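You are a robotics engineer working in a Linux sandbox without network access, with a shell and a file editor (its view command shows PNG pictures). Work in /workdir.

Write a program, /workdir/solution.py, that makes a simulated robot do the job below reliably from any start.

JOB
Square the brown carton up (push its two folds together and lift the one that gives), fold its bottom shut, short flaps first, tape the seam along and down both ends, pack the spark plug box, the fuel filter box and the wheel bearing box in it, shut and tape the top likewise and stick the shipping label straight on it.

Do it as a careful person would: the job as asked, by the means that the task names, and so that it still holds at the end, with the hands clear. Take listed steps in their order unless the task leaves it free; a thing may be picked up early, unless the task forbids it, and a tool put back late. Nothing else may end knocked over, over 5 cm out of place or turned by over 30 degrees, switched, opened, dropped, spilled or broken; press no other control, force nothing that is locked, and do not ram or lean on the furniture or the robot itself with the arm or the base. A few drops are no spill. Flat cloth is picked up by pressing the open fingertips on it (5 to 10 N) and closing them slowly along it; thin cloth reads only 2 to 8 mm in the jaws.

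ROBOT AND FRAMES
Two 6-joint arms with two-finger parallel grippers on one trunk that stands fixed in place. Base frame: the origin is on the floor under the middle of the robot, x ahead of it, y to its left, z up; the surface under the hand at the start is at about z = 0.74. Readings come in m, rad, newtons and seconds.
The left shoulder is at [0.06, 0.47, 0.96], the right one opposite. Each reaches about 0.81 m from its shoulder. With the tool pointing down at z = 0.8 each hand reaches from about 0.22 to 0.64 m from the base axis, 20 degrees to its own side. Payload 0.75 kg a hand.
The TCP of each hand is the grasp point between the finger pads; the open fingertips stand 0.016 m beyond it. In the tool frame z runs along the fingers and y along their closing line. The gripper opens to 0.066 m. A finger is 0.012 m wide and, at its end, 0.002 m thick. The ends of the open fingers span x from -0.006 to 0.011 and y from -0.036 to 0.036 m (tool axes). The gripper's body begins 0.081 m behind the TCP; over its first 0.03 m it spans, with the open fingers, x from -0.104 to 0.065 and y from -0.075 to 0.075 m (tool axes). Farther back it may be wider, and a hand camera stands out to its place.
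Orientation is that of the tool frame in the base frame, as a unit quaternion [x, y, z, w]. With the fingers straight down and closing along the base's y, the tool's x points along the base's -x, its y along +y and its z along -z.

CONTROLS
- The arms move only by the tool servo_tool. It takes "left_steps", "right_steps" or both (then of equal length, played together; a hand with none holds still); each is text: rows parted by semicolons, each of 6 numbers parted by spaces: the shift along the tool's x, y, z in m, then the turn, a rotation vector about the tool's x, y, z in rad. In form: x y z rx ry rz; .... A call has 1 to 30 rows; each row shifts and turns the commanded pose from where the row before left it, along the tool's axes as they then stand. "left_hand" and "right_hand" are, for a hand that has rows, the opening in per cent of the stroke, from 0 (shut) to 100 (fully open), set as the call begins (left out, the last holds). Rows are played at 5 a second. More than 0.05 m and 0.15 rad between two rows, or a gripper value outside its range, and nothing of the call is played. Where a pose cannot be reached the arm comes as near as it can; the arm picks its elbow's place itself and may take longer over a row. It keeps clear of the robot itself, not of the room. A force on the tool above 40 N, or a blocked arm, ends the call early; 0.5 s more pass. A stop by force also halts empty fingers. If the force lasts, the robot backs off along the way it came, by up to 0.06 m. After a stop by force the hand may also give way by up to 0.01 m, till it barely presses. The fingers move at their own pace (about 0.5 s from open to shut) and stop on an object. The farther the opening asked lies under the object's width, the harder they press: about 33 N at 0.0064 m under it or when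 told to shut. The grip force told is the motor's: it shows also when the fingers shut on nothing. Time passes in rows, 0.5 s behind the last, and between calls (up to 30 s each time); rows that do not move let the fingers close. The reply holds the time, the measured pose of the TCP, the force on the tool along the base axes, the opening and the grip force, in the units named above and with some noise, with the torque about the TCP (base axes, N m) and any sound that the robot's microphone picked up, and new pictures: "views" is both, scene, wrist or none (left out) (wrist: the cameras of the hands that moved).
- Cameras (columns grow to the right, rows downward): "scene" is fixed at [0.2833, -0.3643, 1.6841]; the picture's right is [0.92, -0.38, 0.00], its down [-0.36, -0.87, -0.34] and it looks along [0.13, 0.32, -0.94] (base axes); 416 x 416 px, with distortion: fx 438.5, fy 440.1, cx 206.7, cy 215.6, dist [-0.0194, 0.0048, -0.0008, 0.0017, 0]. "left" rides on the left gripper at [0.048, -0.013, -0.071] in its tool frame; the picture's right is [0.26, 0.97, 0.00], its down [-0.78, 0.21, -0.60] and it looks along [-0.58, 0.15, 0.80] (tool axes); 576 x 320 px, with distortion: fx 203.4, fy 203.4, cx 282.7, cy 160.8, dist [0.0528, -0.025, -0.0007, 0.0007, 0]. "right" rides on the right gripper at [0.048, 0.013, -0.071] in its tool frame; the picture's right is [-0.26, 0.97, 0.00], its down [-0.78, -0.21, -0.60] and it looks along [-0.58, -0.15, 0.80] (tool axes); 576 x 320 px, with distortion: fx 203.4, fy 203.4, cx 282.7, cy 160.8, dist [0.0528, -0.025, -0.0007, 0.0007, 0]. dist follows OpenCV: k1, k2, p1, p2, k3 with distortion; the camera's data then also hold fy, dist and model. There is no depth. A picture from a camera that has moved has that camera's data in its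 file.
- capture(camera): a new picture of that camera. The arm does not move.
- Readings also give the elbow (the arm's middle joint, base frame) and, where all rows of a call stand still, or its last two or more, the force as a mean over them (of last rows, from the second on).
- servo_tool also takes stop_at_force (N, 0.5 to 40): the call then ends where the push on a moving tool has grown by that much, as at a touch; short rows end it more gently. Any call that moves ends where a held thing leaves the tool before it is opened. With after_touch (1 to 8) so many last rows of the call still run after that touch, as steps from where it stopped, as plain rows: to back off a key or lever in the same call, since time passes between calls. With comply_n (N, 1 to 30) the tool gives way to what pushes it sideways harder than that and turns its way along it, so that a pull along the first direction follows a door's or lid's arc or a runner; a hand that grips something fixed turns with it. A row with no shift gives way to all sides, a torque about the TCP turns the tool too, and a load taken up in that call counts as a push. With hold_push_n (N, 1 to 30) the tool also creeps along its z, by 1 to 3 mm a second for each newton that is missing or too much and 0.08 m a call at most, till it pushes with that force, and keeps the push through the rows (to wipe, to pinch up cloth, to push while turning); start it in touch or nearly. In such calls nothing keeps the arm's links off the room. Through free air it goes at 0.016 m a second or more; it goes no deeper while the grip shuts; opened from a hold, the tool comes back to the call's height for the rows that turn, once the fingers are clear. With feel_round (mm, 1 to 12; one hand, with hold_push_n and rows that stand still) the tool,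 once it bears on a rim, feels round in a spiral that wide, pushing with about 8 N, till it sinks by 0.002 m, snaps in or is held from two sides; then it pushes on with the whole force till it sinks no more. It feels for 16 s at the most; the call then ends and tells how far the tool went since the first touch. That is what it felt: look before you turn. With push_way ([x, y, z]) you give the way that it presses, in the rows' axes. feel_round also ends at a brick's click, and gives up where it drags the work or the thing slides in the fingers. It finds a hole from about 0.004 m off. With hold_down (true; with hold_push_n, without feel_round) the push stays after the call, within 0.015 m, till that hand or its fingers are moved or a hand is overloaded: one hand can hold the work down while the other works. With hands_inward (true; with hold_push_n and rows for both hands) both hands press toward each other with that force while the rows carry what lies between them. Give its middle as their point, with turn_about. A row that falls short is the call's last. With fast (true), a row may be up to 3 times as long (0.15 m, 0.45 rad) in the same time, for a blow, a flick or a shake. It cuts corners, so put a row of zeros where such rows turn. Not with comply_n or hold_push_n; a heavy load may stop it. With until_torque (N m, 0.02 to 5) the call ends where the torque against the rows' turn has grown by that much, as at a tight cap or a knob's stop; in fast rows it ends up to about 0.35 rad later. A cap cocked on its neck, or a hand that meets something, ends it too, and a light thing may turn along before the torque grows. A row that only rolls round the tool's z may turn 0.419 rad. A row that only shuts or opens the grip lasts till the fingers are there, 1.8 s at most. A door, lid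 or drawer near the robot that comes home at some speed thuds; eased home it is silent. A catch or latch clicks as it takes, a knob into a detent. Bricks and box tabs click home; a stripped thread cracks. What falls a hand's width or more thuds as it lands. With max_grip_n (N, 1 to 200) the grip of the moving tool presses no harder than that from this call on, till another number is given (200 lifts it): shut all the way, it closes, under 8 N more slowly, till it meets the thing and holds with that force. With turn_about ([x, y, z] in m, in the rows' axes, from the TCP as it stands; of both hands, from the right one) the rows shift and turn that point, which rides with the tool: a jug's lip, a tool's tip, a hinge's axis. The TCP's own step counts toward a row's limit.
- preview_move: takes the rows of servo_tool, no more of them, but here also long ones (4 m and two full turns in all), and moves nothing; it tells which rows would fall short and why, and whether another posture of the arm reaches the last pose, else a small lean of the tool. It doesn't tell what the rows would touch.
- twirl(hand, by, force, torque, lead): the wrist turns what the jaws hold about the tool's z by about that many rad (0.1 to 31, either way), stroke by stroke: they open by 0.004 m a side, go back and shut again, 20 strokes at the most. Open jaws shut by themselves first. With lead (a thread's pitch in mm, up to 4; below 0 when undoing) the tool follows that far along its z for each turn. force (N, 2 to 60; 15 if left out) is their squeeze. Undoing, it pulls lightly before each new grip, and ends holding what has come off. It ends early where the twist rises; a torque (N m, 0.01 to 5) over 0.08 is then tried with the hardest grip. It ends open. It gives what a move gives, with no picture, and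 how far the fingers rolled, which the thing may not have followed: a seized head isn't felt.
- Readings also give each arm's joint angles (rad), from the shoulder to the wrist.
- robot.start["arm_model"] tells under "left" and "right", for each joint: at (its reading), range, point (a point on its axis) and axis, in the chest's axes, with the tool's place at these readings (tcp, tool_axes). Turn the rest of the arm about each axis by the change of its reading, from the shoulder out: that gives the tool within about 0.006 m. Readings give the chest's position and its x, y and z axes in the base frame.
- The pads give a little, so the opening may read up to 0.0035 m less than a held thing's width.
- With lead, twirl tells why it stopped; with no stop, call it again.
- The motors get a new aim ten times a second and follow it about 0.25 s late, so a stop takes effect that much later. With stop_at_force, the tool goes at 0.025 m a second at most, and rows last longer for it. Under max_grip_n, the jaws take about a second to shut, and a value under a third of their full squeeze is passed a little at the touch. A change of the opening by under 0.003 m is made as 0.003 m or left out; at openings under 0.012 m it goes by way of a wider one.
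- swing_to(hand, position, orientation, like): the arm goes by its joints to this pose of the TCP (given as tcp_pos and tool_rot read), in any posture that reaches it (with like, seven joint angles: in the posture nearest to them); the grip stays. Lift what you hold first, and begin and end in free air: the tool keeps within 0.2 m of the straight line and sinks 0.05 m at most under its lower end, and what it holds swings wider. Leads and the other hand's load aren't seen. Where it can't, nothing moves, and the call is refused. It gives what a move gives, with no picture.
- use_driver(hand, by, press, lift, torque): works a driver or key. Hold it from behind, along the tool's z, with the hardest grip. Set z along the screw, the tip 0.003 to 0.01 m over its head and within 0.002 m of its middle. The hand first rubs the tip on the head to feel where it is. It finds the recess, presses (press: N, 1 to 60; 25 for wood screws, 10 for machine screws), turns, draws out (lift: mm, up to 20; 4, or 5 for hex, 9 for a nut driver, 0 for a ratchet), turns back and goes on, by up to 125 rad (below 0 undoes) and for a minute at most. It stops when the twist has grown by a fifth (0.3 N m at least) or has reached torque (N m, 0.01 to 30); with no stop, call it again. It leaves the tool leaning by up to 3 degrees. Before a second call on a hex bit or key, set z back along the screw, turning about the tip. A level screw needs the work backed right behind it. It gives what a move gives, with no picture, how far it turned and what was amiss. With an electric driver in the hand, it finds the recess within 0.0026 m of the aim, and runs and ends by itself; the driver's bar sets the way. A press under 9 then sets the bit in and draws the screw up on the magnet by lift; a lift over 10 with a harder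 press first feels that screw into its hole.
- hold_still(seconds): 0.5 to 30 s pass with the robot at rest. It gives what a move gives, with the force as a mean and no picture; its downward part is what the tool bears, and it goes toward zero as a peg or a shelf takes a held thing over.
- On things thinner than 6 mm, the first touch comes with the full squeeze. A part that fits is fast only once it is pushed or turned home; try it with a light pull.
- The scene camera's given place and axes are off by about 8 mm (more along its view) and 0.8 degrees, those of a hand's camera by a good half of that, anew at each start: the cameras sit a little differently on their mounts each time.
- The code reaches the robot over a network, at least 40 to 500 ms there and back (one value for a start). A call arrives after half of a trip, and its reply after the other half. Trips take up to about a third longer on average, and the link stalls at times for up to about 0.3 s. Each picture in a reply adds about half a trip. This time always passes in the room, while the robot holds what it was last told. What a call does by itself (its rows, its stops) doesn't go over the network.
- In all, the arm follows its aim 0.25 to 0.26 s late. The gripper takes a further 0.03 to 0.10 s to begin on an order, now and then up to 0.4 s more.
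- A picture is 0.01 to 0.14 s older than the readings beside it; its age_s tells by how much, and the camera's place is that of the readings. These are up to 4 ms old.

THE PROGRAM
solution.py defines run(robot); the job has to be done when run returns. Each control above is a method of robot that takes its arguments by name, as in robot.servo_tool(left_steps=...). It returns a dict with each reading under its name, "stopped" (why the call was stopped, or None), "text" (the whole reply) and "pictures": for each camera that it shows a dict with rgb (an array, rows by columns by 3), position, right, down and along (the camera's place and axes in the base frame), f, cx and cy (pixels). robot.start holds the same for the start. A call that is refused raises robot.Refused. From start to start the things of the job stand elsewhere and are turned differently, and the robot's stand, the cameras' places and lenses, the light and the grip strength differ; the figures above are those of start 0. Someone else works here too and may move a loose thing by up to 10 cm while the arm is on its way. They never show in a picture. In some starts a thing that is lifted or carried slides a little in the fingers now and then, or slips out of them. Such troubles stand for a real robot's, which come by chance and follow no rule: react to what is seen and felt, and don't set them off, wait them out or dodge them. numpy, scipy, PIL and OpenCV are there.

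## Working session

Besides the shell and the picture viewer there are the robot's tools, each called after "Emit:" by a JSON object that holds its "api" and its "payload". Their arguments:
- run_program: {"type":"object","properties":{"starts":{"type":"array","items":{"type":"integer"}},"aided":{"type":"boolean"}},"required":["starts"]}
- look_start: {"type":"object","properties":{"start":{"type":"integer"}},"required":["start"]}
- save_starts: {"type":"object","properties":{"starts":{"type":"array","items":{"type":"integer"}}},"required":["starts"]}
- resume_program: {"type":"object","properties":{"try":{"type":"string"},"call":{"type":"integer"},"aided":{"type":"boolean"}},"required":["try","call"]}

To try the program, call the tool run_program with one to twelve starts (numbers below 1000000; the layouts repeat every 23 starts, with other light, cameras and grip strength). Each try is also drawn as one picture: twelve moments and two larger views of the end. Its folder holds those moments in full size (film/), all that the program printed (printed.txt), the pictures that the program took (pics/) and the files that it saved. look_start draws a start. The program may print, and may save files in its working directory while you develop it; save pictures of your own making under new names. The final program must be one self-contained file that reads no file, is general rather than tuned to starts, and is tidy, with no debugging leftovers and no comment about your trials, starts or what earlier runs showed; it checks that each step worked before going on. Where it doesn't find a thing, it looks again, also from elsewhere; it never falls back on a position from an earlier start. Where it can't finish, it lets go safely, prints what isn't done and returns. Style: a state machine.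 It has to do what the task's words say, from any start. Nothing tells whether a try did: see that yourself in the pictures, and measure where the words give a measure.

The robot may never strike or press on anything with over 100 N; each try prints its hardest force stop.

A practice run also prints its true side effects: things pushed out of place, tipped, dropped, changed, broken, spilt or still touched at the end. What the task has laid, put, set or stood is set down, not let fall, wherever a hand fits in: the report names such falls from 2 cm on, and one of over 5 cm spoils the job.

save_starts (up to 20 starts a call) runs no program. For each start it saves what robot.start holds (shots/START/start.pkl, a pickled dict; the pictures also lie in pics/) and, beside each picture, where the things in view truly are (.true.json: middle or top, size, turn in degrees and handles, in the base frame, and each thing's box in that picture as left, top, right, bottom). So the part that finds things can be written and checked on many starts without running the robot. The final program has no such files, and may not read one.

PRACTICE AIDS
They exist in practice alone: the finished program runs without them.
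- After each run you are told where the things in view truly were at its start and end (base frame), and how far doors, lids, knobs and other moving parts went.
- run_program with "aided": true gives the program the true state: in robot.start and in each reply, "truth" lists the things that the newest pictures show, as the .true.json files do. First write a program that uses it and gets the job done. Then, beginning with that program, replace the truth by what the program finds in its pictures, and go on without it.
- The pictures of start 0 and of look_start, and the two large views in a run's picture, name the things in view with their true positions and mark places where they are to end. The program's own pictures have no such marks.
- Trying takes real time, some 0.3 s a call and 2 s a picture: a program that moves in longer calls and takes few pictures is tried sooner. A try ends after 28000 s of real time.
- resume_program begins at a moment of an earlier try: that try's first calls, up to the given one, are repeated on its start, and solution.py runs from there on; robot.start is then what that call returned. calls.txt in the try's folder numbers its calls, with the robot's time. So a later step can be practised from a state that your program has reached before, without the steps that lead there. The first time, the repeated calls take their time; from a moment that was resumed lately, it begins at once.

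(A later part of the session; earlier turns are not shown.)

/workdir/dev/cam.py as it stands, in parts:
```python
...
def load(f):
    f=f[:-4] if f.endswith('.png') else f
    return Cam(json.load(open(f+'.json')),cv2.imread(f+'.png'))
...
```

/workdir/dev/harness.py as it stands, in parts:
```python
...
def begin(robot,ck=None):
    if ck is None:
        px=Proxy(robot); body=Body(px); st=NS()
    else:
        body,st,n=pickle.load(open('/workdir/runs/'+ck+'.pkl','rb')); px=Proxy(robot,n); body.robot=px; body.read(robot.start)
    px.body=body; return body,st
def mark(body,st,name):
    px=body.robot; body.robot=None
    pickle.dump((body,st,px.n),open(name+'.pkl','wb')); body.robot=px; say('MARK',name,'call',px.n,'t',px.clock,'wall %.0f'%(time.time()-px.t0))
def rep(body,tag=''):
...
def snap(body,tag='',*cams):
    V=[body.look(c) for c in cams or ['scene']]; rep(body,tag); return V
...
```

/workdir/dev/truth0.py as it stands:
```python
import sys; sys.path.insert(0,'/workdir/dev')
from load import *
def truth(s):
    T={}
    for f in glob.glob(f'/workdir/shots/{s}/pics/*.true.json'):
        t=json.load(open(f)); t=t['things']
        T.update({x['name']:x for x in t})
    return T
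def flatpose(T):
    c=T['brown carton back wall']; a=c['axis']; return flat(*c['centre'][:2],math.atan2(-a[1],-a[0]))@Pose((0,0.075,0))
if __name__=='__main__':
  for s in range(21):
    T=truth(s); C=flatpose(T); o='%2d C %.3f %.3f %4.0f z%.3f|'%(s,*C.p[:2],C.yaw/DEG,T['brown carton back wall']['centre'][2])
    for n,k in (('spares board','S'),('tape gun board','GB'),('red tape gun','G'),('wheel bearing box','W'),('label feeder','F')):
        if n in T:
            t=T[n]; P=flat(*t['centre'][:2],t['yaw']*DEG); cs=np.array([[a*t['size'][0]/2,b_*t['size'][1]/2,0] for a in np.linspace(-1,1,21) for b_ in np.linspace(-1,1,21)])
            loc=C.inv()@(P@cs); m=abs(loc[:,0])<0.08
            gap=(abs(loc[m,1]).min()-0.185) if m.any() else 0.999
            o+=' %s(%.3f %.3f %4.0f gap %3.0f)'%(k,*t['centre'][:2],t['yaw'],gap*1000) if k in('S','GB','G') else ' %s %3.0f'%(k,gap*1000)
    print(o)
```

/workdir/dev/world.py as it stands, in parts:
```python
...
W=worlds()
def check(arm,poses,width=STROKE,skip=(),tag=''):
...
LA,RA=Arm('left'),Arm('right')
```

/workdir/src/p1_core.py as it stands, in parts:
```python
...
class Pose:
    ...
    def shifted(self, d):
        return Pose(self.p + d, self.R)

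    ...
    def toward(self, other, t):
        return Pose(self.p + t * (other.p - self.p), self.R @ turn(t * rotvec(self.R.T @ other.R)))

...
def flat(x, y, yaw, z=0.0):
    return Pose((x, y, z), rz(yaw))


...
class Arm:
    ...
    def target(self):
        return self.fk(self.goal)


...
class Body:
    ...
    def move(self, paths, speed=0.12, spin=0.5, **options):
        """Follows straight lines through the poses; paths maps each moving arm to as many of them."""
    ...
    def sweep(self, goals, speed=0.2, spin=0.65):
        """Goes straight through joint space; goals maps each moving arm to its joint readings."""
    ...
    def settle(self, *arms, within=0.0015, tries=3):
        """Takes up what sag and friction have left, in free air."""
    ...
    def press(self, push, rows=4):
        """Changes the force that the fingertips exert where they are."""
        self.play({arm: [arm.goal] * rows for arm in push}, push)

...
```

```bash
cd /workdir; cat dev/e6.py; cat dev/harness.py; cat dev/world.py; cat dev/use.sh dev/lg.sh
```

```text
from harness import *
def palm(K,side,lean,t,out=0.0,cam=-1,half=0.1135):
    n=side*Y; w=ry(lean)@Z
    Rt=aim(-(n*math.cos(t)+w*math.sin(t)),cam*w)
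    corner=vec(-0.002 if cam*t<0 else 0.010,0,TIP)
    return K@Pose(n*(half+out)+w*cam*(corner[0]-0.004)-Rt@corner,Rt)
@guarded
def run(robot):
    b,st=begin(robot,'016_start20/sq'); L,R=b.left,b.right
    K=flat(0.465,-0.016,-1*DEG,TABLE+0.078); t=20*DEG; l0=60*DEG; u=K.R[:,1]; off=Pose((0,0,0.02))
    P={a:palm(K@off,a.side,l0,t,0.03) for a in (L,R)}
    b.sweep({a:a.ik(P[a].shifted(0.13*Z)) for a in P})
    b.move(P); b.settle(L,R); rep(b,'beside')
    b.move({a:palm(K@off,a.side,l0,t,0.0) for a in P},speed=0.03); rep(b,'touch')
    b.press({a:-a.side*7*u for a in P}); snap(b,'squeezed'); mark(b,st,'held')
    K1=flat(0.43,0.0,0,TABLE+0.126)
    def at(s):
        k=K.toward(K1,s); a=s*90*DEG
        k.p[2]=TABLE+0.078*math.cos(a)+0.126*math.sin(a)+0.015
        return k@Pose(R=ry(a))@off
    b.move({a:[palm(at(s),a.side,l0,t-s*40*DEG) for s in np.linspace(0,0.5,6)] for a in P},speed=0.06,spin=0.4); snap(b,'half')
    b.move({a:[palm(at(s),a.side,l0,t-s*40*DEG) for s in np.linspace(0.6,1,5)] for a in P},speed=0.06,spin=0.4); snap(b,'turned')
    b.move({a:a.target.shifted(-0.018*Z) for a in P},speed=0.02); rep(b,'down')
    b.press({a:0*Z for a in P})
    b.move({a:a.target.shifted(0.03*a.side*Y) for a in P},speed=0.03); snap(b,'off')
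    b.move({a:a.target.shifted(0.03*a.side*Y+0.17*Z) for a in P}); mark(b,st,'up')
    K=K1
    def flap(side,a,r=0.055):
        a*=DEG; tilt=np.interp(a/DEG,[0,90,135],[45,20,10])*DEG
        Rt=aim(vec(0,-side*math.sin(tilt),-math.cos(tilt)),-side*Y)
        p=vec(0,side*0.11,0.0475)+r*vec(0,-side*math.sin(a),math.cos(a))+0.0035*vec(0,side*math.cos(a),math.sin(a))
        return K@Pose(p-Rt@vec(0.010 if a<tilt else 0.004,0,TIP),Rt)
    P={a:flap(a.side,-15) for a in (L,R)}
    b.sweep({a:a.ik(P[a].shifted(0.06*Z)) for a in P}); 
    b.move({a:flap(a.side,-15) for a in P},left_hand=50,right_hand=50)
    last=-15
    for ang in (30,60,90):
        b.move({a:[flap(a.side,x,np.interp(x,[45,90],[0.055,0.04])) for x in np.linspace(last,ang,4)[1:]] for a in P},speed=0.05); last=ang; snap(b,'flap %d'%ang)
    mark(b,st,'f90')
    b.move({a:a.target.shifted(0.09*Z+0.03*a.side*Y) for a in P},speed=0.05); snap(b,'released')
from load import *
import traceback
class Proxy:
    def __init__(s,robot,n=0):
        s._r=robot; s.start=robot.start; s.Refused=robot.Refused; s.n=n; s.truth={}; s.t0=time.time(); s.clock=0; s.body=None; s.take(robot.start,'start',{})
    def take(s,r,name,kw):
        s.fresh={t['name']:t for t in r.get('truth') or []}; s.truth.update(s.fresh); s.clock=r.get('clock',s.clock); s.last=r
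        e={k:v for k,v in r.items() if k!='pictures'}; e.update(call=name,kw=kw,n=s.n,wall=time.time()-s.t0,pics={})
        if s.body: e['arms']={h:dict(goal=a.goal.copy(),errors=a.errors.copy(),sent=a.sent.p.copy(),sentR=a.sent.R.copy(),push=a.push.copy()) for h,a in s.body.arms.items()}; e['scene_errors']=s.body.scene_errors
        for c,p in (r.get('pictures') or {}).items():
            e['pics'][c]={k:v for k,v in p.items() if k!='rgb'}; fn='p%04d_%s.png'%(s.n,c); e['pics'][c]['file']=fn
            cv2.imwrite(fn,p['rgb'][...,::-1])
        with open('log.pkl','ab') as f: pickle.dump(e,f)
        for line in r.get('text','').split('\n'):
            if not line.startswith(('clock','left','right','chest','pictures','truth','taken')) and line.strip(): say('  #%d %s'%(s.n,line[:200]))
        return r
    def __getattr__(s,name):
        def f(**kw):
            r=getattr(s._r,name)(**kw); s.n+=1; return s.take(r,name,kw)
        return f
_log=[]
def say(*a):
    if not _log: _log.append(open('log.txt','w'))
    print(*a,file=_log[0],flush=True)
class NS: pass
def begin(robot,ck=None):
    if ck is None:
        px=Proxy(robot); body=Body(px); st=NS()
    else:
        body,st,n=pickle.load(open('/workdir/runs/'+ck+'.pkl','rb')); px=Proxy(robot,n); body.robot=px; body.read(robot.start)
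    px.body=body; return body,st
def mark(body,st,name):
    px=body.robot; body.robot=None
    pickle.dump((body,st,px.n),open(name+'.pkl','wb')); body.robot=px; say('MARK',name,'call',px.n,'t',px.clock,'wall %.0f'%(time.time()-px.t0))
def rep(body,tag=''):
    px=body.robot; out=[]
    for a in body.arms.values():
        out.append('%s e%s F%s w%.0f'%(a.name[0],np.round((a.pose.p-a.target.p)*1000).astype(int).tolist(),np.round(a.force).astype(int).tolist(),a.width*1000))
    T=px.fresh; c=''
    for n,t in sorted(T.items()):
        if 'now' in t: w=n.split(); c+=' %s%s:%.0f'%(w[2][0].upper(),w[3][0],t['now'])
    if 'brown carton' in T: t=T['brown carton']; c+=' C%s y%.0f t%s'%(t['centre'],t['yaw'],t['tilt'])
    say('%d %s'%(px.n,tag),*out,'|',c)
def snap(body,tag='',*cams):
    V=[body.look(c) for c in cams or ['scene']]; rep(body,tag); return V
def guarded(f):
    def run(robot):
        try: f(robot)
        except Exception: say(traceback.format_exc()[-900:])
    return run
from load import *
from truth0 import truth,flatpose
def obstacles(S,G):
    """S: spares board frame (x along .35), G: gun centre frame"""
    return dict(feeder=Block(S@flat(0.094,-0.02,0),0.142,0.12,0.082),red=Block(S@flat(-0.125,-0.03,0),0.026,0.088,0.032),green=Block(S@flat(-0.05,-0.055,0),0.036,0.07,0.04),
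      blue=Block(S@flat(-0.045,0.055,0),0.048,0.048,0.03),handle=Block(G@flat(-0.089,-0.017,0),0.13,0.022,0.053),roll=Block(G@flat(0.035,0.01,0),0.106,0.106,0.064),roller=Block(G@flat(0.12,-0.035,0),0.07,0.056,0.063),
      table=Block(flat(0.6,0,0),0.7,1.6,0.0),leaflet=Block(flat(0.8,-0.03,0),0.2,0.44,0.265))
def worlds():
    out={}
    for s in range(21):
        T=truth(s)
        if 'spares board' not in T: continue
        t=T['spares board']; S=flat(*t['centre'][:2],(t['yaw']+90)*DEG)
        g=T.get('red tape gun'); G=flat(*g['centre'][:2],g['yaw']*DEG) if g else flat(0.45,0.325,0)
        out[s]=obstacles(S,G)
    return out
W=worlds()
def check(arm,poses,width=STROKE,skip=(),tag=''):
    pts=np.vstack([HAND_BODY,finger_points(width)]); P=np.vstack([p@pts for p in poses]); o={}
    for s,w in W.items():
        for k,b in w.items():
            if k in skip: continue
            d=b.distance(P).min()
            if d<o.get(k,(0.02,))[0]: o[k]=(round(d,3),s)
    Q=[arm.ik(p) for p in poses]; room=min(arm.room(p) for p in poses)
    if any(q is None for q in Q): print(tag,arm.name,'UNREACHABLE',[i for i,q in enumerate(Q) if q is None]); return
    Q=np.array(Q)/DEG
    print(tag,arm.name,'room %.0f jump %.0f'%(room/DEG,abs(np.diff(Q,axis=0)).max() if len(Q)>1 else 0),Q.min(0).round(),Q.max(0).round(),{k:(float(v[0]),v[1]) for k,v in o.items()})
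LA,RA=Arm('left'),Arm('right')
#!/bin/bash
printf "import sys; sys.path.insert(0,'/workdir/dev')\n" > /workdir/solution.py; cat /workdir/dev/$1.py >> /workdir/solution.py; date
#!/bin/bash
# show the log of the newest run (or $1)
d=${1:-$(ls -d /workdir/runs/* | tail -1)}; cut -c1-${2:-190} $d/log.txt | sed 's/ [BFLR][bt]:-\?0\b//g'
```

```bash
cd /workdir; cat src/p2_survey.py; cat dev/e5.py; cat dev/load.py dev/mont.py dev/ortho.py dev/truth0.py; ls runs; ls start0/pics
```

```text
# ---------------------------------------------------------------- colours and edges

def ratios(view):
    """Brightness, and log ratios of red to green and green to blue, for each pixel."""
    if not hasattr(view, "ratios"):
        r, g, b = np.moveaxis(cv2.GaussianBlur(view.rgb.astype(np.float32), (0, 0), 1.0) + 4, 2, 0)
        view.ratios = g - 4, np.log(r / g), np.log(g / b)
    return view.ratios


def table_mask(view):
    light, rg, gb = ratios(view)
    return (rg < -0.07) & (gb > -0.1) & (gb < 0.35) & (light > 35)


def tan_mask(view):
    light, rg, gb = ratios(view)
    return (rg > 0.07) & (rg < 0.45) & (gb > 0.15) & (gb < 0.8) & (light > 45)


def pick(image, uv):
    return ndimage.map_coordinates(image, [uv[:, 1], uv[:, 0]], order=1, output=np.float32)


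def ridge_points(image, least):
    """Sub-pixel places where the image rises most steeply, and the way it rises there."""
    gx, gy = (cv2.GaussianBlur(cv2.Sobel(image, cv2.CV_32F, i, 1 - i) / 8, (0, 0), 0.7) for i in (1, 0))
    slope = np.hypot(gx, gy)
    v, u = np.nonzero(slope > least)
    uv, peak = np.column_stack([u, v]).astype(float), slope[v, u]
    way = np.column_stack([gx[v, u], gy[v, u]]) / peak[:, None]
    before, after = pick(slope, uv - way), pick(slope, uv + way)
    keep = (peak > before) & (peak >= after)
    uv += way * (0.5 * (before - after) / np.minimum(before - 2 * peak + after, -1e-9))[:, None]
    return uv[keep], way[keep]


def tan_edges(view):
    """Rays to the border between card or wood and the table, and its inward normals."""
    r, g, _ = np.moveaxis(cv2.GaussianBlur(view.rgb.astype(np.float32), (0, 0), 1.0), 2, 0)
    uv, way = ridge_points((r - g) / cv2.GaussianBlur(r + g + 8, (0, 0), 3), 0.018)
    keep = ((pick(tan_mask(view).astype(np.float32), uv + 3.5 * way) > 0.9)
            & (pick(table_mask(view).astype(np.float32), uv - 3.5 * way) > 0.9))
    if not keep.any():
        return np.zeros((0, 3)), np.zeros((0, 2))
    return view.sights(uv[keep][::3]), way[keep][::3]


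# ---------------------------------------------------------------- survey

class Slab:
    """A flat tan thing on the table: the flat carton or a board.

    Each stretch of its outline is given as: outward normal, from and to along the side, and the
    distance out and height of its upper and of its lower edge.
    """

    def __init__(self, size, stretches, near, reach, yaws):
        self.size, self.near, self.reach, self.yaws = size, near, reach, yaws
        self.normals = np.array([s[0] for s in stretches])
        self.figures = np.array([s[1:] for s in stretches])
        self.place = None

    def sides(self, place, eye):
        """Both ends and the outward normal of each stretch, as seen from the eye."""
        frame = flat(*place, TABLE)
        eye = frame.inv() @ eye
        first, last, out1, z1, out2, z2 = self.figures.T
        out = self.normals @ eye
        upper = (out1 - out) / (eye[2] - z1) > (out2 - out) / (eye[2] - z2)
        middle = self.normals * np.where(upper, out1, out2)[:, None] + np.where(upper, z1, z2)[:, None] * Z
        along = abs(self.normals[:, [1, 0, 2]])
        return (frame @ (middle + along * first[:, None]), frame @ (middle + along * last[:, None]),
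                self.normals @ frame.R.T)


def board(size, near):
    a, b = size[0] / 2, size[1] / 2
    stretches = [(n, -along, along, out, 0.006, out, 0.0005) for n, out, along in
                 ((X, a, b), (-X, a, b), (Y, b, a), (-Y, b, a))]
    return Slab(size, stretches, near, 0.16, (-90, 90))


def flat_carton():
    stretches = [(Y, -0.045, 0.045, 0.185, 0.006, 0.185, 0.0005), (-Y, -0.045, 0.045, 0.185, 0.012, 0.185, 0.005)]
    for n in (X, -X):
        flap = sorted(n[0] * vec(0.055, 0.12))
        stretches += [(n, 0.04, 0.18, 0.1225, 0.009, 0.1258, 0.002), (n, -0.03, 0.03, 0.1258, 0.012, 0.1258, 0.0005),
                      (n, -0.18, -0.04, 0.1258, 0.012, 0.1225, 0.003),
                      (Y, *flap, 0.182, 0.006, 0.182, 0.0005), (-Y, *flap, 0.182, 0.012, 0.182, 0.005)]
    return Slab((0.252, 0.366), stretches, (0.45, 0.02), 0.16, (-45, 46))


class Plan:
    """A level grid of points over the table."""

    def __init__(self, low, high, step):
        self.step = step
        self.xs, self.ys = (np.arange(a, b, step) for a, b in zip(low, high))
        self.x, self.y = np.meshgrid(self.xs, self.ys, indexing="ij")

    def warp(self, view, image, z):
        points = np.stack([self.x, self.y, np.full_like(self.x, z)], -1)
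        return view.sample(image.astype(np.float32), points, self.x.shape)

    def box_kernel(self, size, yaw, rim):
        """Masks of a turned rectangle and of a rim round it."""
        n = int((math.hypot(*size) / 2 + rim) / self.step) + 1
        x, y = np.meshgrid(*[np.arange(-n, n + 1) * self.step] * 2, indexing="ij")
        c, s = math.cos(yaw), math.sin(yaw)
        out = np.maximum(abs(c * x + s * y) - size[0] / 2, abs(c * y - s * x) - size[1] / 2)
        return (out <= 0).astype(np.float32), ((out > 0) & (out < rim)).astype(np.float32), out

    def best(self, score, allowed):
        i = np.unravel_index(np.argmax(np.where(allowed, score, -np.inf)), score.shape)
        return score[i], self.x[i], self.y[i]


def correlate(image, kernel):
    return cv2.filter2D(image, -1, kernel, borderType=cv2.BORDER_CONSTANT)


def guess_slabs(views, slabs):
    """Rough places of the slabs, from a plan of tan and table votes."""
    plan = Plan((0.1, -0.7), (0.9, 0.7), 0.005)
    tan = sum(plan.warp(v, tan_mask(v), BOARD_TOP) for v in views)
    table = sum(plan.warp(v, table_mask(v), BOARD_TOP) for v in views)
    bare, wood = table / (tan + table + 0.5), tan / (tan + table + 0.5)
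    for slab in slabs:
        allowed = np.hypot(plan.x - slab.near[0], plan.y - slab.near[1]) < slab.reach
        found = []
        for yaw in np.arange(*slab.yaws, 3) * DEG:
            inside, rim, out = plan.box_kernel(slab.size, yaw, 0.02)
            border = inside * (out > -0.02)
            score = (correlate(bare, rim / rim.sum() - inside / inside.sum() - border / border.sum())
                     + correlate(wood, border / border.sum()))
            found.append((*plan.best(score, allowed), yaw))
        score, *slab.place = max(found)
        if score < 0.5:
            raise Trouble("the flat carton and the two boards were not all seen")
        local = flat(*slab.place).inv() @ np.stack([plan.x, plan.y, 0 * plan.x], -1)
        taken = (abs(local[..., :2]) < vec(*slab.size) / 2).all(-1)
        bare[taken], wood[taken] = 0.5, 0.0


def outlines(slabs, places, eye):
    return [np.vstack(part) for part in zip(*(s.sides(p, eye) for s, p in zip(slabs, places)))]


def side_planes(start, end, eye):
    normals = np.cross(start - eye, end - eye)
    return normals / np.linalg.norm(normals, axis=1, keepdims=True)


def match_sides(pose, rays, inward, sides, gate):
    """For each edge ray the side that it belongs to, or -1."""
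    start, end, outward = sides
    planes = side_planes(start, end, pose.p)
    planes *= -np.sign((planes * outward).sum(1))[:, None]
    rays = rays @ pose.R.T
    hits = pose.p + rays * ((BOARD_TOP - pose.p[2]) / np.minimum(rays[:, 2:], -1e-3))
    along = ((hits[:, None] - start) * (end - start)).sum(2) / ((end - start) ** 2).sum(1)
    facing = (planes @ pose.R)[:, :2]
    facing /= np.linalg.norm(facing, axis=1, keepdims=True)
    miss = abs(rays @ planes.T)
    miss[(abs(along - 0.5) > 0.5 + 0.3 * gate / np.linalg.norm(end - start, axis=1))
         | (inward @ facing.T < 0.9)] = np.inf
    return np.where(miss.min(1) < gate, miss.argmin(1), -1)


def calibrate(body, views, slabs):
    """Fits the errors of both arms and all cameras, and the slabs' places, to the edges in the views."""
    arm_spread = np.r_[0.02, 0.01, 0.012, 0.05, 0.04, 0.025, [0.005] * 3, 0.006, 0.01, 0.002, [0.005] * 3, [0.006] * 3]
    spread = np.r_[arm_spread, arm_spread, 0.005, 0.005, 0.012, [0.009] * 3, [1.0] * 3 * len(slabs)]
    spans = {body.left: slice(0, 18), body.right: slice(18, 36), None: slice(36, 42)}
    prior = np.r_[np.zeros(42), np.ravel([s.place for s in slabs])]
    edges = [tan_edges(v) for v in views]

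    def misses(x, view, rays, which):
        pose = view.placed(x[spans[view.arm]])
        start, end, _ = outlines(slabs, x[42:].reshape(-1, 3), view.told.p)
        return ((rays @ pose.R.T) * side_planes(start, end, pose.p)[which]).sum(1) * view.focal[0]

    x = prior.copy()
    for gate in (30, 24, 18, 13, 9, 6, 4, 3, 2.5, 2.5):
        H, g = np.diag(spread ** -2), (x - prior) / spread ** 2
        shares = []
        for view, (rays, inward) in zip(views, edges):
            view.pose = view.placed(x[spans[view.arm]])
            sides = outlines(slabs, x[42:].reshape(-1, 3), view.pose.p)
            which = match_sides(view.pose, rays, inward, sides, gate / view.focal[0])
            shares.append(((which >= 0).sum(), len(which)))
            rays, which = rays[which >= 0], which[which >= 0]
            r = misses(x, view, rays, which)
            columns = np.r_[np.arange(42)[spans[view.arm]], 42:len(x)]
            J = np.column_stack([misses(x + 1e-5 * np.eye(len(x))[c], view, rays, which) - r for c in columns]) / 1e-5
            weight = 0.15 / (1 + (3 * r / gate) ** 2) / (gate / 2.5) ** 2
            H[np.ix_(columns, columns)] += J.T @ (J * weight[:, None])
            g[columns] += J.T @ (weight * r)
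        x -= np.linalg.solve(H, g)
    for arm in body.arms.values():
        arm.errors = x[spans[arm]].copy()
    body.scene_errors = x[36:42].copy()
    for view in views:
        view.pose = view.placed(x[spans[view.arm]])
    for slab, place in zip(slabs, x[42:].reshape(-1, 3)):
        slab.place = place
    return np.array(shares)


def make_slabs():
    return [flat_carton(), board((0.35, 0.16), (0.48, 0.35)), board((0.35, 0.22), (0.45, -0.32))]


REST = vec(-0.25, -0.55, 2.1, 0.0, 1.45, -0.25)
SURVEY = np.array([[-0.1, -0.62, 2.72, 0.88, 0.62, -2.67], [0.47, 0.66, 1.12, -0.36, 1.72, -2.66],
                   [0.8, 0.15, 1.86, -0.09, 1.02, -2.01], [1.45, -0.12, 2.28, -1.48, 1.39, -1.31],
                   [0.53, 0.13, 2.0, -0.58, 0.57, -0.91], [0.7, -0.14, 2.55, 1.94, 0.48, -0.6],
                   [0.56, 0.3, 1.58, 0.39, 1.71, -0.1], [0.95, -0.11, 2.12, 0.13, 0.63, 0.89],
                   [0.18, 0.18, 1.89, 1.17, 1.17, 1.93], [0.54, 0.56, 1.17, 0.04, 1.48, 2.02]])


def survey(body):
    """Looks at the table from many sides, calibrates, and returns the slabs and the views."""
    arms = (body.left, body.right)
    for arm in arms:
        body.swing(arm, arm.fk(REST))
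    views = [body.look("scene")]
    for q in SURVEY:
        body.sweep({arm: q for arm in arms})
        body.call("hold_still", seconds=0.5)
        views += [body.look(arm.name) for arm in arms]
    body.sweep({arm: REST for arm in arms})
    slabs = make_slabs()
    for _ in range(2):
        guess_slabs(views, slabs)
        shares = calibrate(body, views, slabs)
    return slabs, views, shares
from harness import *
@guarded
def run(robot):
    b,st=begin(robot,'015_start20/a60'); L,R=b.left,b.right
    C=flat(0.467,0.027,0,TABLE)
    def fork(side,y,z,tilt):
        Rt=aim(vec(0,-side*math.sin(tilt),-math.cos(tilt)),side*Y)
        return C@Pose(vec(0,y,z+max(0,0.012*math.sin(tilt)-z))-Rt@vec(-0.002,0,TIP),Rt)
    def both(a,f,y0,tl,tr,out=0):
        a*=DEG; f*=DEG; s=math.sin(a/2)
        return {L:fork(1,y0+0.22*math.cos(f)+0.002*s+out,0.22*math.sin(f)+0.001,tl*DEG),
                R:fork(-1,y0-0.148*math.cos(a-f)-0.003*s-out,-0.001+0.15*math.sin(a-f),tr*DEG)}
    u=C.R[:,1]; last=vec(60,11,-0.0525,27,8)
    for F,*k in ((3,90,22,-0.09,36,8),(3,115,35,-0.11,44,12),(3,130,41,-0.12,50,16),(3,140,45,-0.13,54,20),(2,125,27,-0.135,56,16),(1,112,12,-0.14,58,12),(0.5,102,0,-0.14,58,8),(0,92,0,-0.14,58,8)):
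        P=[both(*x) for x in np.linspace(last,k,4)[1:]]; last=k
        b.move({L:[p[L] for p in P],R:[p[R] for p in P]},speed=0.06,push={L:-F*u,R:F*u}); rep(b,'a %d %d'%tuple(k[:2]))
        if k[0] in (140,102): snap(b,''); mark(b,st,'a%d'%k[0])
    b.move({L:L.target.shifted(0.02*u+0.02*Z),R:R.target.shifted(-0.06*u)},speed=0.04); snap(b,'off')
    b.move({L:L.target.shifted(0.03*u+0.12*Z),R:R.target.shifted(0.08*Z)})
    b.call('hold_still',seconds=5); snap(b,'later'); mark(b,st,'sq')
import glob,pickle,json,time,os,sys
for _f in sorted(glob.glob('/workdir/src/p*.py')): exec(compile(open(_f).read(),_f,'exec'))
np.set_printoptions(precision=4,suppress=True,linewidth=170)
def readlog(d):
    out=[]
    with open(d+'/log.pkl','rb') as f:
        while True:
            try: e=pickle.load(f); out.append({**(out[-1] if out else {}),**e})
            except EOFError: return out
class Fake:
    class Refused(Exception): pass
    def __init__(s,start): s.start=start
def logviews(d,body=None):
    L=readlog(d); body=body or Body(Fake(L[0])); V=[]
    for e in L:
        body.read(e)
        if 'arms' in e:
            for h,a in e['arms'].items(): body.arms[h].errors=a['errors']
            body.scene_errors=e['scene_errors']
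        for c,p in e['pics'].items():
            v=View({**p,'rgb':cv2.imread(d+'/'+p['file'])[...,::-1].copy()},body.arms.get(c)); v.file=p['file']; v.e=e
            v.pose=v.placed(body.scene_errors if v.arm is None else v.arm.errors); V.append(v)
    return body,V
import sys,cv2,numpy as np,glob,os
# usage: mont.py out scale cols files...
out,sc,cols=sys.argv[1],float(sys.argv[2]),int(sys.argv[3])
fs=[f for a in sys.argv[4:] for f in sorted(glob.glob(a))]
ims=[]
for f in fs:
    im=cv2.resize(cv2.imread(f),None,fx=sc,fy=sc,interpolation=cv2.INTER_CUBIC if sc>1 else cv2.INTER_AREA)
    cv2.putText(im,os.path.basename(f)[:-4],(3,14),0,0.5,(0,255,255),1); ims.append(im)
rows=[]
for i in range(0,len(ims),cols):
    r=ims[i:i+cols]; H=max(a.shape[0] for a in r)
    rows.append(np.hstack([np.pad(a,((0,H-a.shape[0]),(0,2),(0,0))) for a in r]))
W=max(r.shape[1] for r in rows)
im=np.vstack([np.pad(r,((0,2),(0,W-r.shape[1]),(0,0))) for r in rows])
cv2.imwrite(out,im); print(im.shape,len(fs))
from load import *
def ortho(v,z,low,high,step,grid=0.02,label=''):
    """image: columns = -y, rows = -x (as seen from above by the robot)"""
    xs=np.arange(high[0],low[0],-step); ys=np.arange(high[1],low[1],-step)
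    x,y=np.meshgrid(xs,ys,indexing='ij'); im=v.sample(v.rgb,np.stack([x,y,0*x+z],-1),x.shape)[...,::-1].copy(); g=im.copy()
    for gx in np.arange(math.ceil(low[0]/grid),high[0]/grid)*grid:
        r=int(round((high[0]-gx)/step)); cv2.line(g,(0,r),(im.shape[1],r),(255,255,255),1); cv2.putText(im,'%.2f'%gx,(0,r-2),0,0.35,(0,255,255)); cv2.putText(g,'%.2f'%gx,(0,r-2),0,0.35,(0,255,255))
    for gy in np.arange(math.ceil(low[1]/grid),high[1]/grid)*grid:
        c=int(round((high[1]-gy)/step)); cv2.line(g,(c,0),(c,im.shape[0]),(255,255,255),1)
        for i in (im,g): cv2.putText(i,'%.2f'%gy,(c+1,im.shape[0]-3),0,0.3,(0,255,255))
    im=cv2.addWeighted(im,0.7,g,0.3,0); cv2.putText(im,label or '%s %.3f'%(getattr(v,'file',''),z),(30,12),0,0.4,(0,255,0)); return im
import sys; sys.path.insert(0,'/workdir/dev')
from load import *
def truth(s):
    T={}
    for f in glob.glob(f'/workdir/shots/{s}/pics/*.true.json'):
        t=json.load(open(f)); t=t['things']
        T.update({x['name']:x for x in t})
    return T
def flatpose(T):
    c=T['brown carton back wall']; a=c['axis']; return flat(*c['centre'][:2],math.atan2(-a[1],-a[0]))@Pose((0,0.075,0))
if __name__=='__main__':
  for s in range(21):
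    T=truth(s); C=flatpose(T); o='%2d C %.3f %.3f %4.0f z%.3f|'%(s,*C.p[:2],C.yaw/DEG,T['brown carton back wall']['centre'][2])
    for n,k in (('spares board','S'),('tape gun board','GB'),('red tape gun','G'),('wheel bearing box','W'),('label feeder','F')):
        if n in T:
            t=T[n]; P=flat(*t['centre'][:2],t['yaw']*DEG); cs=np.array([[a*t['size'][0]/2,b_*t['size'][1]/2,0] for a in np.linspace(-1,1,21) for b_ in np.linspace(-1,1,21)])
            loc=C.inv()@(P@cs); m=abs(loc[:,0])<0.08
            gap=(abs(loc[m,1]).min()-0.185) if m.any() else 0.999
            o+=' %s(%.3f %.3f %4.0f gap %3.0f)'%(k,*t['centre'][:2],t['yaw'],gap*1000) if k in('S','GB','G') else ' %s %3.0f'%(k,gap*1000)
    print(o)
003_start20
004_start20
005_start21
005_start22
006_start20
006_start21
007_start20
007_start21
008_start20
009_start20
010_start20
011_start20
012_start20
013_start20
014_start20
015_start20
016_start20
017_start20
018_start20
019_start20
000_left.json
000_left.png
000_right.json
000_right.png
000_scene.json
000_scene.png
```

View /workdir/start0/pics/000_scene.png

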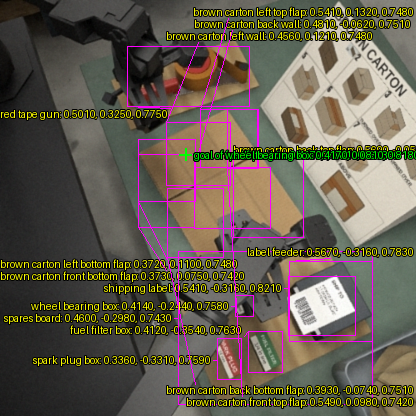

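```bash
cd /workdir; python3 - <<'E'
import json,glob
for f in sorted(glob.glob('shots/20/pics/*.true.json'))[-1:]:
    t=json.load(open(f))
    for k,v in t.items():
        if k!='things': print(k,v)
    for x in t['things']: print({k:v for k,v in x.items() if k!='box'})
E
ls v | head -80; ls runs/019_start20; dev/lg.sh
```

```text
time_s 0.0
{'name': 'brown carton', 'centre': [0.465, 0.105, 0.742], 'size': [0.22, 0.101, 0.004], 'yaw': -90.0, 'tilt': 0, 'foot_top_z': [0.74, 0.743]}
{'name': 'spark plug box', 'centre': [0.355, -0.325, 0.759], 'size': [0.088, 0.026, 0.026], 'yaw': -90.0, 'tilt': 0, 'foot_top_z': [0.746, 0.772]}
{'name': 'brown carton inside', 'top': [0.42, 0.105, 0.818], 'size': [0.208, 0.138], 'yaw': -90.0}
{'name': 'fuel filter box', 'centre': [0.43, -0.35, 0.763], 'size': [0.07, 0.036, 0.034], 'yaw': -90.0, 'tilt': 0, 'foot_top_z': [0.746, 0.78]}
{'name': 'wheel bearing box', 'centre': [0.435, -0.24, 0.758], 'size': [0.048, 0.048, 0.024], 'yaw': -90.0, 'tilt': 0, 'foot_top_z': [0.746, 0.77]}
{'name': 'shipping label', 'centre': [0.56, -0.315, 0.821], 'size': [0.076, 0.114, 0.0], 'yaw': -90.0, 'tilt': 0, 'foot_top_z': [0.82, 0.822]}
{'name': 'spares board', 'centre': [0.48, -0.295, 0.743], 'size': [0.22, 0.35, 0.006], 'yaw': -90.0, 'tilt': 0, 'foot_top_z': [0.74, 0.746]}
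{'name': 'label feeder', 'centre': [0.586, -0.315, 0.783], 'size': [0.12, 0.118, 0.075], 'yaw': -90.0, 'tilt': 0, 'foot_top_z': [0.746, 0.821]}
{'name': 'brown carton left bottom flap', 'centre': [0.38, 0.14, 0.748], 'handles': [[0.35, 0.116, 0.749]], 'moves': 'turns', 'axis': [0.0, -1.0, 0.03], 'pivot': [0.418, 0.14, 0.748], 'now': 0.0, 'shut_open': [90.0, 0.0]}
{'name': 'brown carton front bottom flap', 'centre': [0.376, 0.105, 0.742], 'handles': [[0.346, 0.141, 0.742]], 'moves': 'turns', 'axis': [0.0, 1.0, 0.0], 'pivot': [0.414, 0.105, 0.742], 'now': 0.0, 'shut_open': [90.0, 0.0]}
{'name': 'brown carton left wall', 'centre': [0.465, 0.14, 0.748], 'moves': 'turns', 'axis': [-1.0, 0.0, 0.0], 'pivot': [0.465, 0.065, 0.749], 'now': 2.0, 'shut_open': [90.0, 0.0]}
{'name': 'brown carton back bottom flap', 'centre': [0.376, -0.045, 0.751], 'handles': [[0.346, -0.081, 0.751]], 'moves': 'turns', 'axis': [0.0, -1.0, 0.0], 'pivot': [0.414, -0.045, 0.751], 'now': 0.0, 'shut_open': [90.0, 0.0]}
{'name': 'brown carton back wall', 'centre': [0.465, -0.045, 0.751], 'moves': 'turns', 'axis': [-1.0, 0.0, 0.0], 'pivot': [0.465, -0.155, 0.749], 'now': 178.0, 'shut_open': [90.0, 0.0]}
{'name': 'brown carton right bottom flap', 'centre': [0.38, -0.08, 0.744], 'handles': [[0.35, -0.056, 0.744]], 'moves': 'turns', 'axis': [0.0, 1.0, -0.03], 'pivot': [0.418, -0.08, 0.744], 'now': -0.0, 'shut_open': [90.0, 0.0]}
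{'name': 'brown carton left top flap', 'centre': [0.55, 0.14, 0.748], 'handles': [[0.58, 0.14, 0.748]], 'moves': 'turns', 'axis': [0.0, 1.0, -0.03], 'pivot': [0.512, 0.14, 0.748], 'now': 0.0, 'shut_open': [90.0, 0.0]}
{'name': 'brown carton front top flap', 'centre': [0.554, 0.105, 0.742], 'handles': [[0.584, 0.105, 0.742]], 'moves': 'turns', 'axis': [0.0, -1.0, 0.0], 'pivot': [0.516, 0.105, 0.742], 'now': 0.0, 'shut_open': [90.0, 0.0]}
a.png
b.png
c.png
free.png
calls.txt
film
film.png
log.pkl
log.txt
p0097_scene.png
pics
printed.txt
solution.py
  #99 stops so far: 1, the hardest at 44 N
  #99 stopped in row 6 (right hand): the force on the tool passed its limit at 44 N (the readings are from after the stop); the commanded pose is now the measured one
Traceback (most recent call last):
  File "/workdir/dev/harness.py", line 48, in run
    try: f(robot)
         ~^^^^^^^
  File "solution.py", line 14, in run
    b.move(P); b.settle(L,R); rep(b,'beside')
    ~~~~~~^^^
  File "/workdir/src/p1_core.py", line 367, in move
    self.play(joints, **options)
    ~~~~~~~~~^^^^^^^^^^^^^^^^^^^
  File "/workdir/src/p1_core.py", line 349, in play
    self.check(self.call("servo_tool", views="none", **texts, **options), joints)
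    ~~~~~~~~~~^^^^^^^^^^^^^^^^^^^^^^^^^^^^^^^^^^^^^^^^^^^^^^^^^^^^^^^^^^^^^^^^^^^
  File "/workdir/src/p1_core.py", line 326, in check
    raise Trouble(f"the move was stopped: {reply['stopped']}")
load.Trouble: the move was stopped: stopped in row 6 (right hand): the force on the tool passed its limit at 44 N (the readings are from after the stop); the commanded pose is now the measur
```

```bash
cd /workdir; cat > dev/e6.py <<'E'
from harness import *
def palm(K,side,lean,t,out=0.0,cam=-1,half=0.1135):
    n=side*Y; w=ry(lean)@Z
    Rt=aim(-(n*math.cos(t)+w*math.sin(t)),cam*w)
    corner=vec(-0.002 if cam*t<0 else 0.010,0,TIP)
    return K@Pose(n*(half+out)+w*cam*(corner[0]-0.004)-Rt@corner,Rt)
K0=flat(0.465,-0.016,-1*DEG,TABLE+0.078); t0=-45*DEG; l0=125*DEG; off=Pose((0,0,0.025))
K1=flat(0.42,0.02,0,TABLE+0.126)
def at(s):
    k=K0.toward(K1,min(1,2*s)); a=s*90*DEG
    k.p[2]=TABLE+0.078*math.cos(a)+0.126*math.sin(a)+0.015
    return k@Pose(R=ry(a))@off
def flap(K,side,a,r=0.055):
    a*=DEG; tilt=np.interp(a/DEG,[0,90,135],[45,20,10])*DEG
    Rt=aim(vec(0,-side*math.sin(tilt),-math.cos(tilt)),-side*Y)
    p=vec(0,side*0.11,0.0475)+r*vec(0,-side*math.sin(a),math.cos(a))+0.0035*vec(0,side*math.cos(a),math.sin(a))
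    return K@Pose(p-Rt@vec(0.010 if a<tilt else 0.004,0,TIP),Rt)
@guarded
def run(robot):
    b,st=begin(robot,'016_start20/sq'); L,R=b.left,b.right
    u=K0.R[:,1]
    P={a:palm(K0@off,a.side,l0,t0,0.02) for a in (L,R)}
    b.sweep({a:a.ik(P[a].shifted(0.13*Z)) for a in P})
    b.move(P); b.settle(L,R); rep(b,'beside')
    b.move({a:palm(K0@off,a.side,l0,t0,0.0) for a in P},speed=0.03); rep(b,'touch')
    b.press({a:-a.side*7*u for a in P}); snap(b,'squeezed'); mark(b,st,'held')
    b.move({a:[palm(at(s),a.side,l0,t0+s*15*DEG) for s in np.linspace(0,0.5,6)] for a in P},speed=0.06,spin=0.4); snap(b,'half')
    b.move({a:[palm(at(s),a.side,l0,t0+s*15*DEG) for s in np.linspace(0.6,1,5)] for a in P},speed=0.06,spin=0.4); snap(b,'turned')
    b.move({a:a.target.shifted(-0.018*Z) for a in P},speed=0.02); rep(b,'down')
    b.press({a:0*Z for a in P})
    b.move({a:a.target.shifted(0.03*a.side*Y) for a in P},speed=0.03); snap(b,'off')
    b.move({a:a.target.shifted(0.03*a.side*Y+0.17*Z) for a in P}); mark(b,st,'up')
    P={a:flap(K1,a.side,-15) for a in (L,R)}
    b.sweep({a:a.ik(P[a].shifted(0.06*Z)) for a in P}); 
    b.move({a:flap(K1,a.side,-15) for a in P},left_hand=50,right_hand=50)
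    last=-15
    for ang in (30,60,90):
        b.move({a:[flap(K1,a.side,x,np.interp(x,[45,90],[0.055,0.04])) for x in np.linspace(last,ang,4)[1:]] for a in P},speed=0.05); last=ang; snap(b,'flap %d'%ang)
    mark(b,st,'f90')
    b.move({a:a.target.shifted(0.09*Z+0.03*a.side*Y) for a in P},speed=0.05); snap(b,'released')
E
cd dev; python3 - <<'E'
import world; from world import *
from e6 import palm,at,K0,K1,off,l0,t0,flap
world.W={20:W[20]}
for a in (LA,RA):
    check(a,[palm(K0@off,a.side,l0,t0,0.02).shifted(z*Z) for z in np.linspace(0.13,0,5)]+[palm(at(s),a.side,l0,t0+s*15*DEG) for s in np.linspace(0,1,11)]+[palm(at(1),a.side,l0,t0+15*DEG).shifted(0.06*a.side*Y+0.17*Z)])
    check(a,[flap(K1,a.side,x) for x in range(-15,91,15)])
E
```

```text
 left room 14 jump 30 [ 11.  10.  84.  65.  21. -50.] [ 36.  39. 122. 155.  90. 112.] {'roll': (0.019, 20)}
 left room 43 jump 8 [24. 13. 78. 17. 55. 87.] [ 41.  27. 103.  51.  62. 125.] {}
 right room 16 jump 30 [ 16.   6.  82.  66.  23. -51.] [ 34.  41. 127. 156.  86. 115.] {}
 right room 37 jump 8 [29. 16. 69. 16. 52. 92.] [ 45.  33.  98.  51.  65. 130.] {}
```

```bash
cd /workdir; dev/use.sh e6
```

```text
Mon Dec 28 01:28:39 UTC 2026
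```

Emit:
{"api": "resume_program", "payload": {"try": "016_start20", "call": 97, "aided": true}}

```text
start 20: the program ran to its end; ended at 183 s after 27 calls; force stops 0; side effects: none; picture: runs/020_start20/film.png
truly, at the start (base frame, m): brown carton middle [0.465, 0.105, 0.742], turned -90.0 degrees; spark plug box middle [0.355, -0.325, 0.759], turned -90.0 degrees; brown carton inside top [0.42, 0.105, 0.818], turned -90.0 degrees; fuel filter box middle [0.43, -0.35, 0.763], turned -90.0 degrees; wheel bearing box middle [0.435, -0.24, 0.758], turned -90.0 degrees; shipping label middle [0.56, -0.315, 0.821], turned -90.0 degrees; spares board middle [0.48, -0.295, 0.743], turned -90.0 degrees; label feeder middle [0.586, -0.315, 0.783], turned -90.0 degrees; brown carton left bottom flap middle [0.38, 0.14, 0.748], turned to 0.0 degrees (shut 90.0, open 0.0); brown carton front bottom flap middle [0.376, 0.105, 0.742], turned to 0.0 degrees (shut 90.0, open 0.0); brown carton left wall middle [0.465, 0.14, 0.748], turned to 2.0 degrees (shut 90.0, open 0.0); brown carton back bottom flap middle [0.376, -0.045, 0.751], turned to 0.0 degrees (shut 90.0, open 0.0); brown carton back wall middle [0.465, -0.045, 0.751], turned to 178.0 degrees (shut 90.0, open 0.0); brown carton right bottom flap middle [0.38, -0.08, 0.744], turned to -0.0 degrees (shut 90.0, open 0.0); brown carton left top flap middle [0.55, 0.14, 0.748], turned to 0.0 degrees (shut 90.0, open 0.0); brown carton front top flap middle [0.554, 0.105, 0.742], turned to 0.0 degrees (shut 90.0, open 0.0)
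truly, at the end (base frame, m): brown carton middle [0.451, 0.101, 0.742], turned -91.0 degrees; spark plug box middle [0.355, -0.325, 0.759], turned -90.0 degrees; brown carton inside top [0.406, 0.102, 0.818], turned -91.0 degrees; fuel filter box middle [0.43, -0.35, 0.763], turned -90.0 degrees; wheel bearing box middle [0.435, -0.24, 0.758], turned -90.0 degrees; shipping label middle [0.56, -0.315, 0.821], turned -90.0 degrees; brown carton back wall middle [0.45, 0.007, 0.862], turned to 129.0 degrees (shut 90.0, open 0.0); brown carton back bottom flap middle [0.361, 0.008, 0.862], turned to 0.1 degrees (shut 90.0, open 0.0); brown carton back top flap middle [0.539, 0.006, 0.862], turned to 0.1 degrees (shut 90.0, open 0.0); brown carton left wall middle [0.452, 0.165, 0.803], turned to 51.0 degrees (shut 90.0, open 0.0); brown carton left bottom flap middle [0.367, 0.167, 0.803], turned to 0.0 degrees (shut 90.0, open 0.0); brown carton right bottom flap middle [0.364, -0.056, 0.801], turned to 0.2 degrees (shut 90.0, open 0.0); brown carton left top flap middle [0.537, 0.164, 0.803], turned to 0.0 degrees (shut 90.0, open 0.0); brown carton right top flap middle [0.534, -0.058, 0.801], turned to -0.0 degrees (shut 90.0, open 0.0); brown carton front bottom flap middle [0.362, 0.102, 0.742], turned to 0.0 degrees (shut 90.0, open 0.0); brown carton front top flap middle [0.54, 0.1, 0.742], turned to 0.2 degrees (shut 90.0, open 0.0)
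truly, parts that move: brown carton left bottom flap turns from 90 (shut) to 0 (open) degrees: 0 at the start, 0 to 0 on the way, 0 at the end; brown carton front bottom flap turns from 90 (shut) to 0 (open) degrees: 0 at the start, 0 to 0.1 on the way, 0 at the end; brown carton left wall turns from 90 (shut) to 0 (open) degrees: 2 at the start, 2 to 84.6 on the way, 51 at the end; brown carton back bottom flap turns from 90 (shut) to 0 (open) degrees: 0 at the start, 0 to 0.1 on the way, 0.1 at the end; brown carton back wall turns from 90 (shut) to 0 (open) degrees: 178 at the start, 95.4 to 178 on the way, 129 at the end; brown carton right bottom flap turns from 90 (shut) to 0 (open) degrees: -0 at the start, -0 to 0.3 on the way, 0.2 at the end; brown carton left top flap turns from 90 (shut) to 0 (open) degrees: 0 at the start, 0 to 0 on the way, 0 at the end; brown carton front top flap turns from 90 (shut) to 0 (open) degrees: 0 at the start, 0 to 0.2 on the way, 0.2 at the end
```

```bash
cd /workdir; dev/lg.sh; d=$(ls -d runs/* | tail -1); python3 dev/mont.py v/a.png 0.8 4 "$d/p0*_scene.png"
```

```text
102 beside l e[1, -1, 0] F[-6, 4, 3] w66 r e[0, 0, 1] F[7, 3, -8] w66 |  Bw:100 Lw:80 Rw:80 C[0.465, -0.003, 0.742] y-91 t0
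103 touch l e[1, 1, -1] F[-7, 7, 4] w66 r e[2, -1, 0] F[-6, -6, 4] w66 |  Bw:98 Lw:82 Rw:82 C[0.468, -0.004, 0.742] y-89 t0
105 squeezed l e[-1, -2, -1] F[-6, 10, 4] w66 r e[1, 2, 0] F[-4, -9, 4] w66 |  Bw:96 Lw:84 Rw:84 C[0.478, -0.009, 0.745] y-85 t1
MARK held call 105 t 156.0 wall 11
107 half l e[-5, -8, 2] F[-10, 2, 0] w66 r e[-5, 9, 5] F[-9, -4, 1] w66 |  Bw:108 Lw:72 Rw:72 C[0.457, 0.049, 0.742] y-93 t0
109 turned l e[-3, -9, 4] F[-11, 3, 2] w66 r e[-3, 11, 9] F[-9, -4, 4] w66 |  Bw:129 Lw:51 Rw:51 C[0.458, 0.084, 0.742] y-94 t0
110 down l e[-2, -8, 4] F[-8, 2, 2] w66 r e[-2, 11, 9] F[-8, -4, 4] w66 |  Bw:136 Lw:44 Rw:44 C[0.453, 0.102, 0.747] y-92 t3
113 off l e[1, -1, 3] F[11, -3, -6] w66 r e[0, 2, 3] F[9, 4, -6] w66 |  Bw:129 Lw:51 Rw:51 C[0.451, 0.101, 0.742] y-91 t0
MARK up call 114 t 170.7 wall 28
118 flap 30 l e[0, -1, 0] F[-10, 7, -2] w33 r e[-2, 3, 2] F[-8, -7, -2] w33 |  Bw:129 Lw:51 Rw:51 C[0.451, 0.101, 0.742] y-91 t0
120 flap 60 l e[0, 0, 0] F[-10, 9, -2] w33 r e[-2, 3, 3] F[-10, -8, -2] w33 |  Bw:129 Lw:51 Rw:51 C[0.451, 0.101, 0.742] y-91 t0
122 flap 90 l e[0, -2, 0] F[-10, 9, -2] w33 r e[-3, 4, 3] F[-10, -10, -2] w33 |  Bw:129 Lw:51 Rw:51 C[0.451, 0.101, 0.742] y-91 t0
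MARK f90 call 122 t 179.8 wall 35
124 released l e[-1, -1, 0] F[-1, 0, -6] w33 r e[-2, 3, 2] F[-1, 1, -6] w33 |  Bw:129 Lw:51 Rw:51 C[0.451, 0.101, 0.742] y-91 t0
(1005, 1340, 3) 9
```

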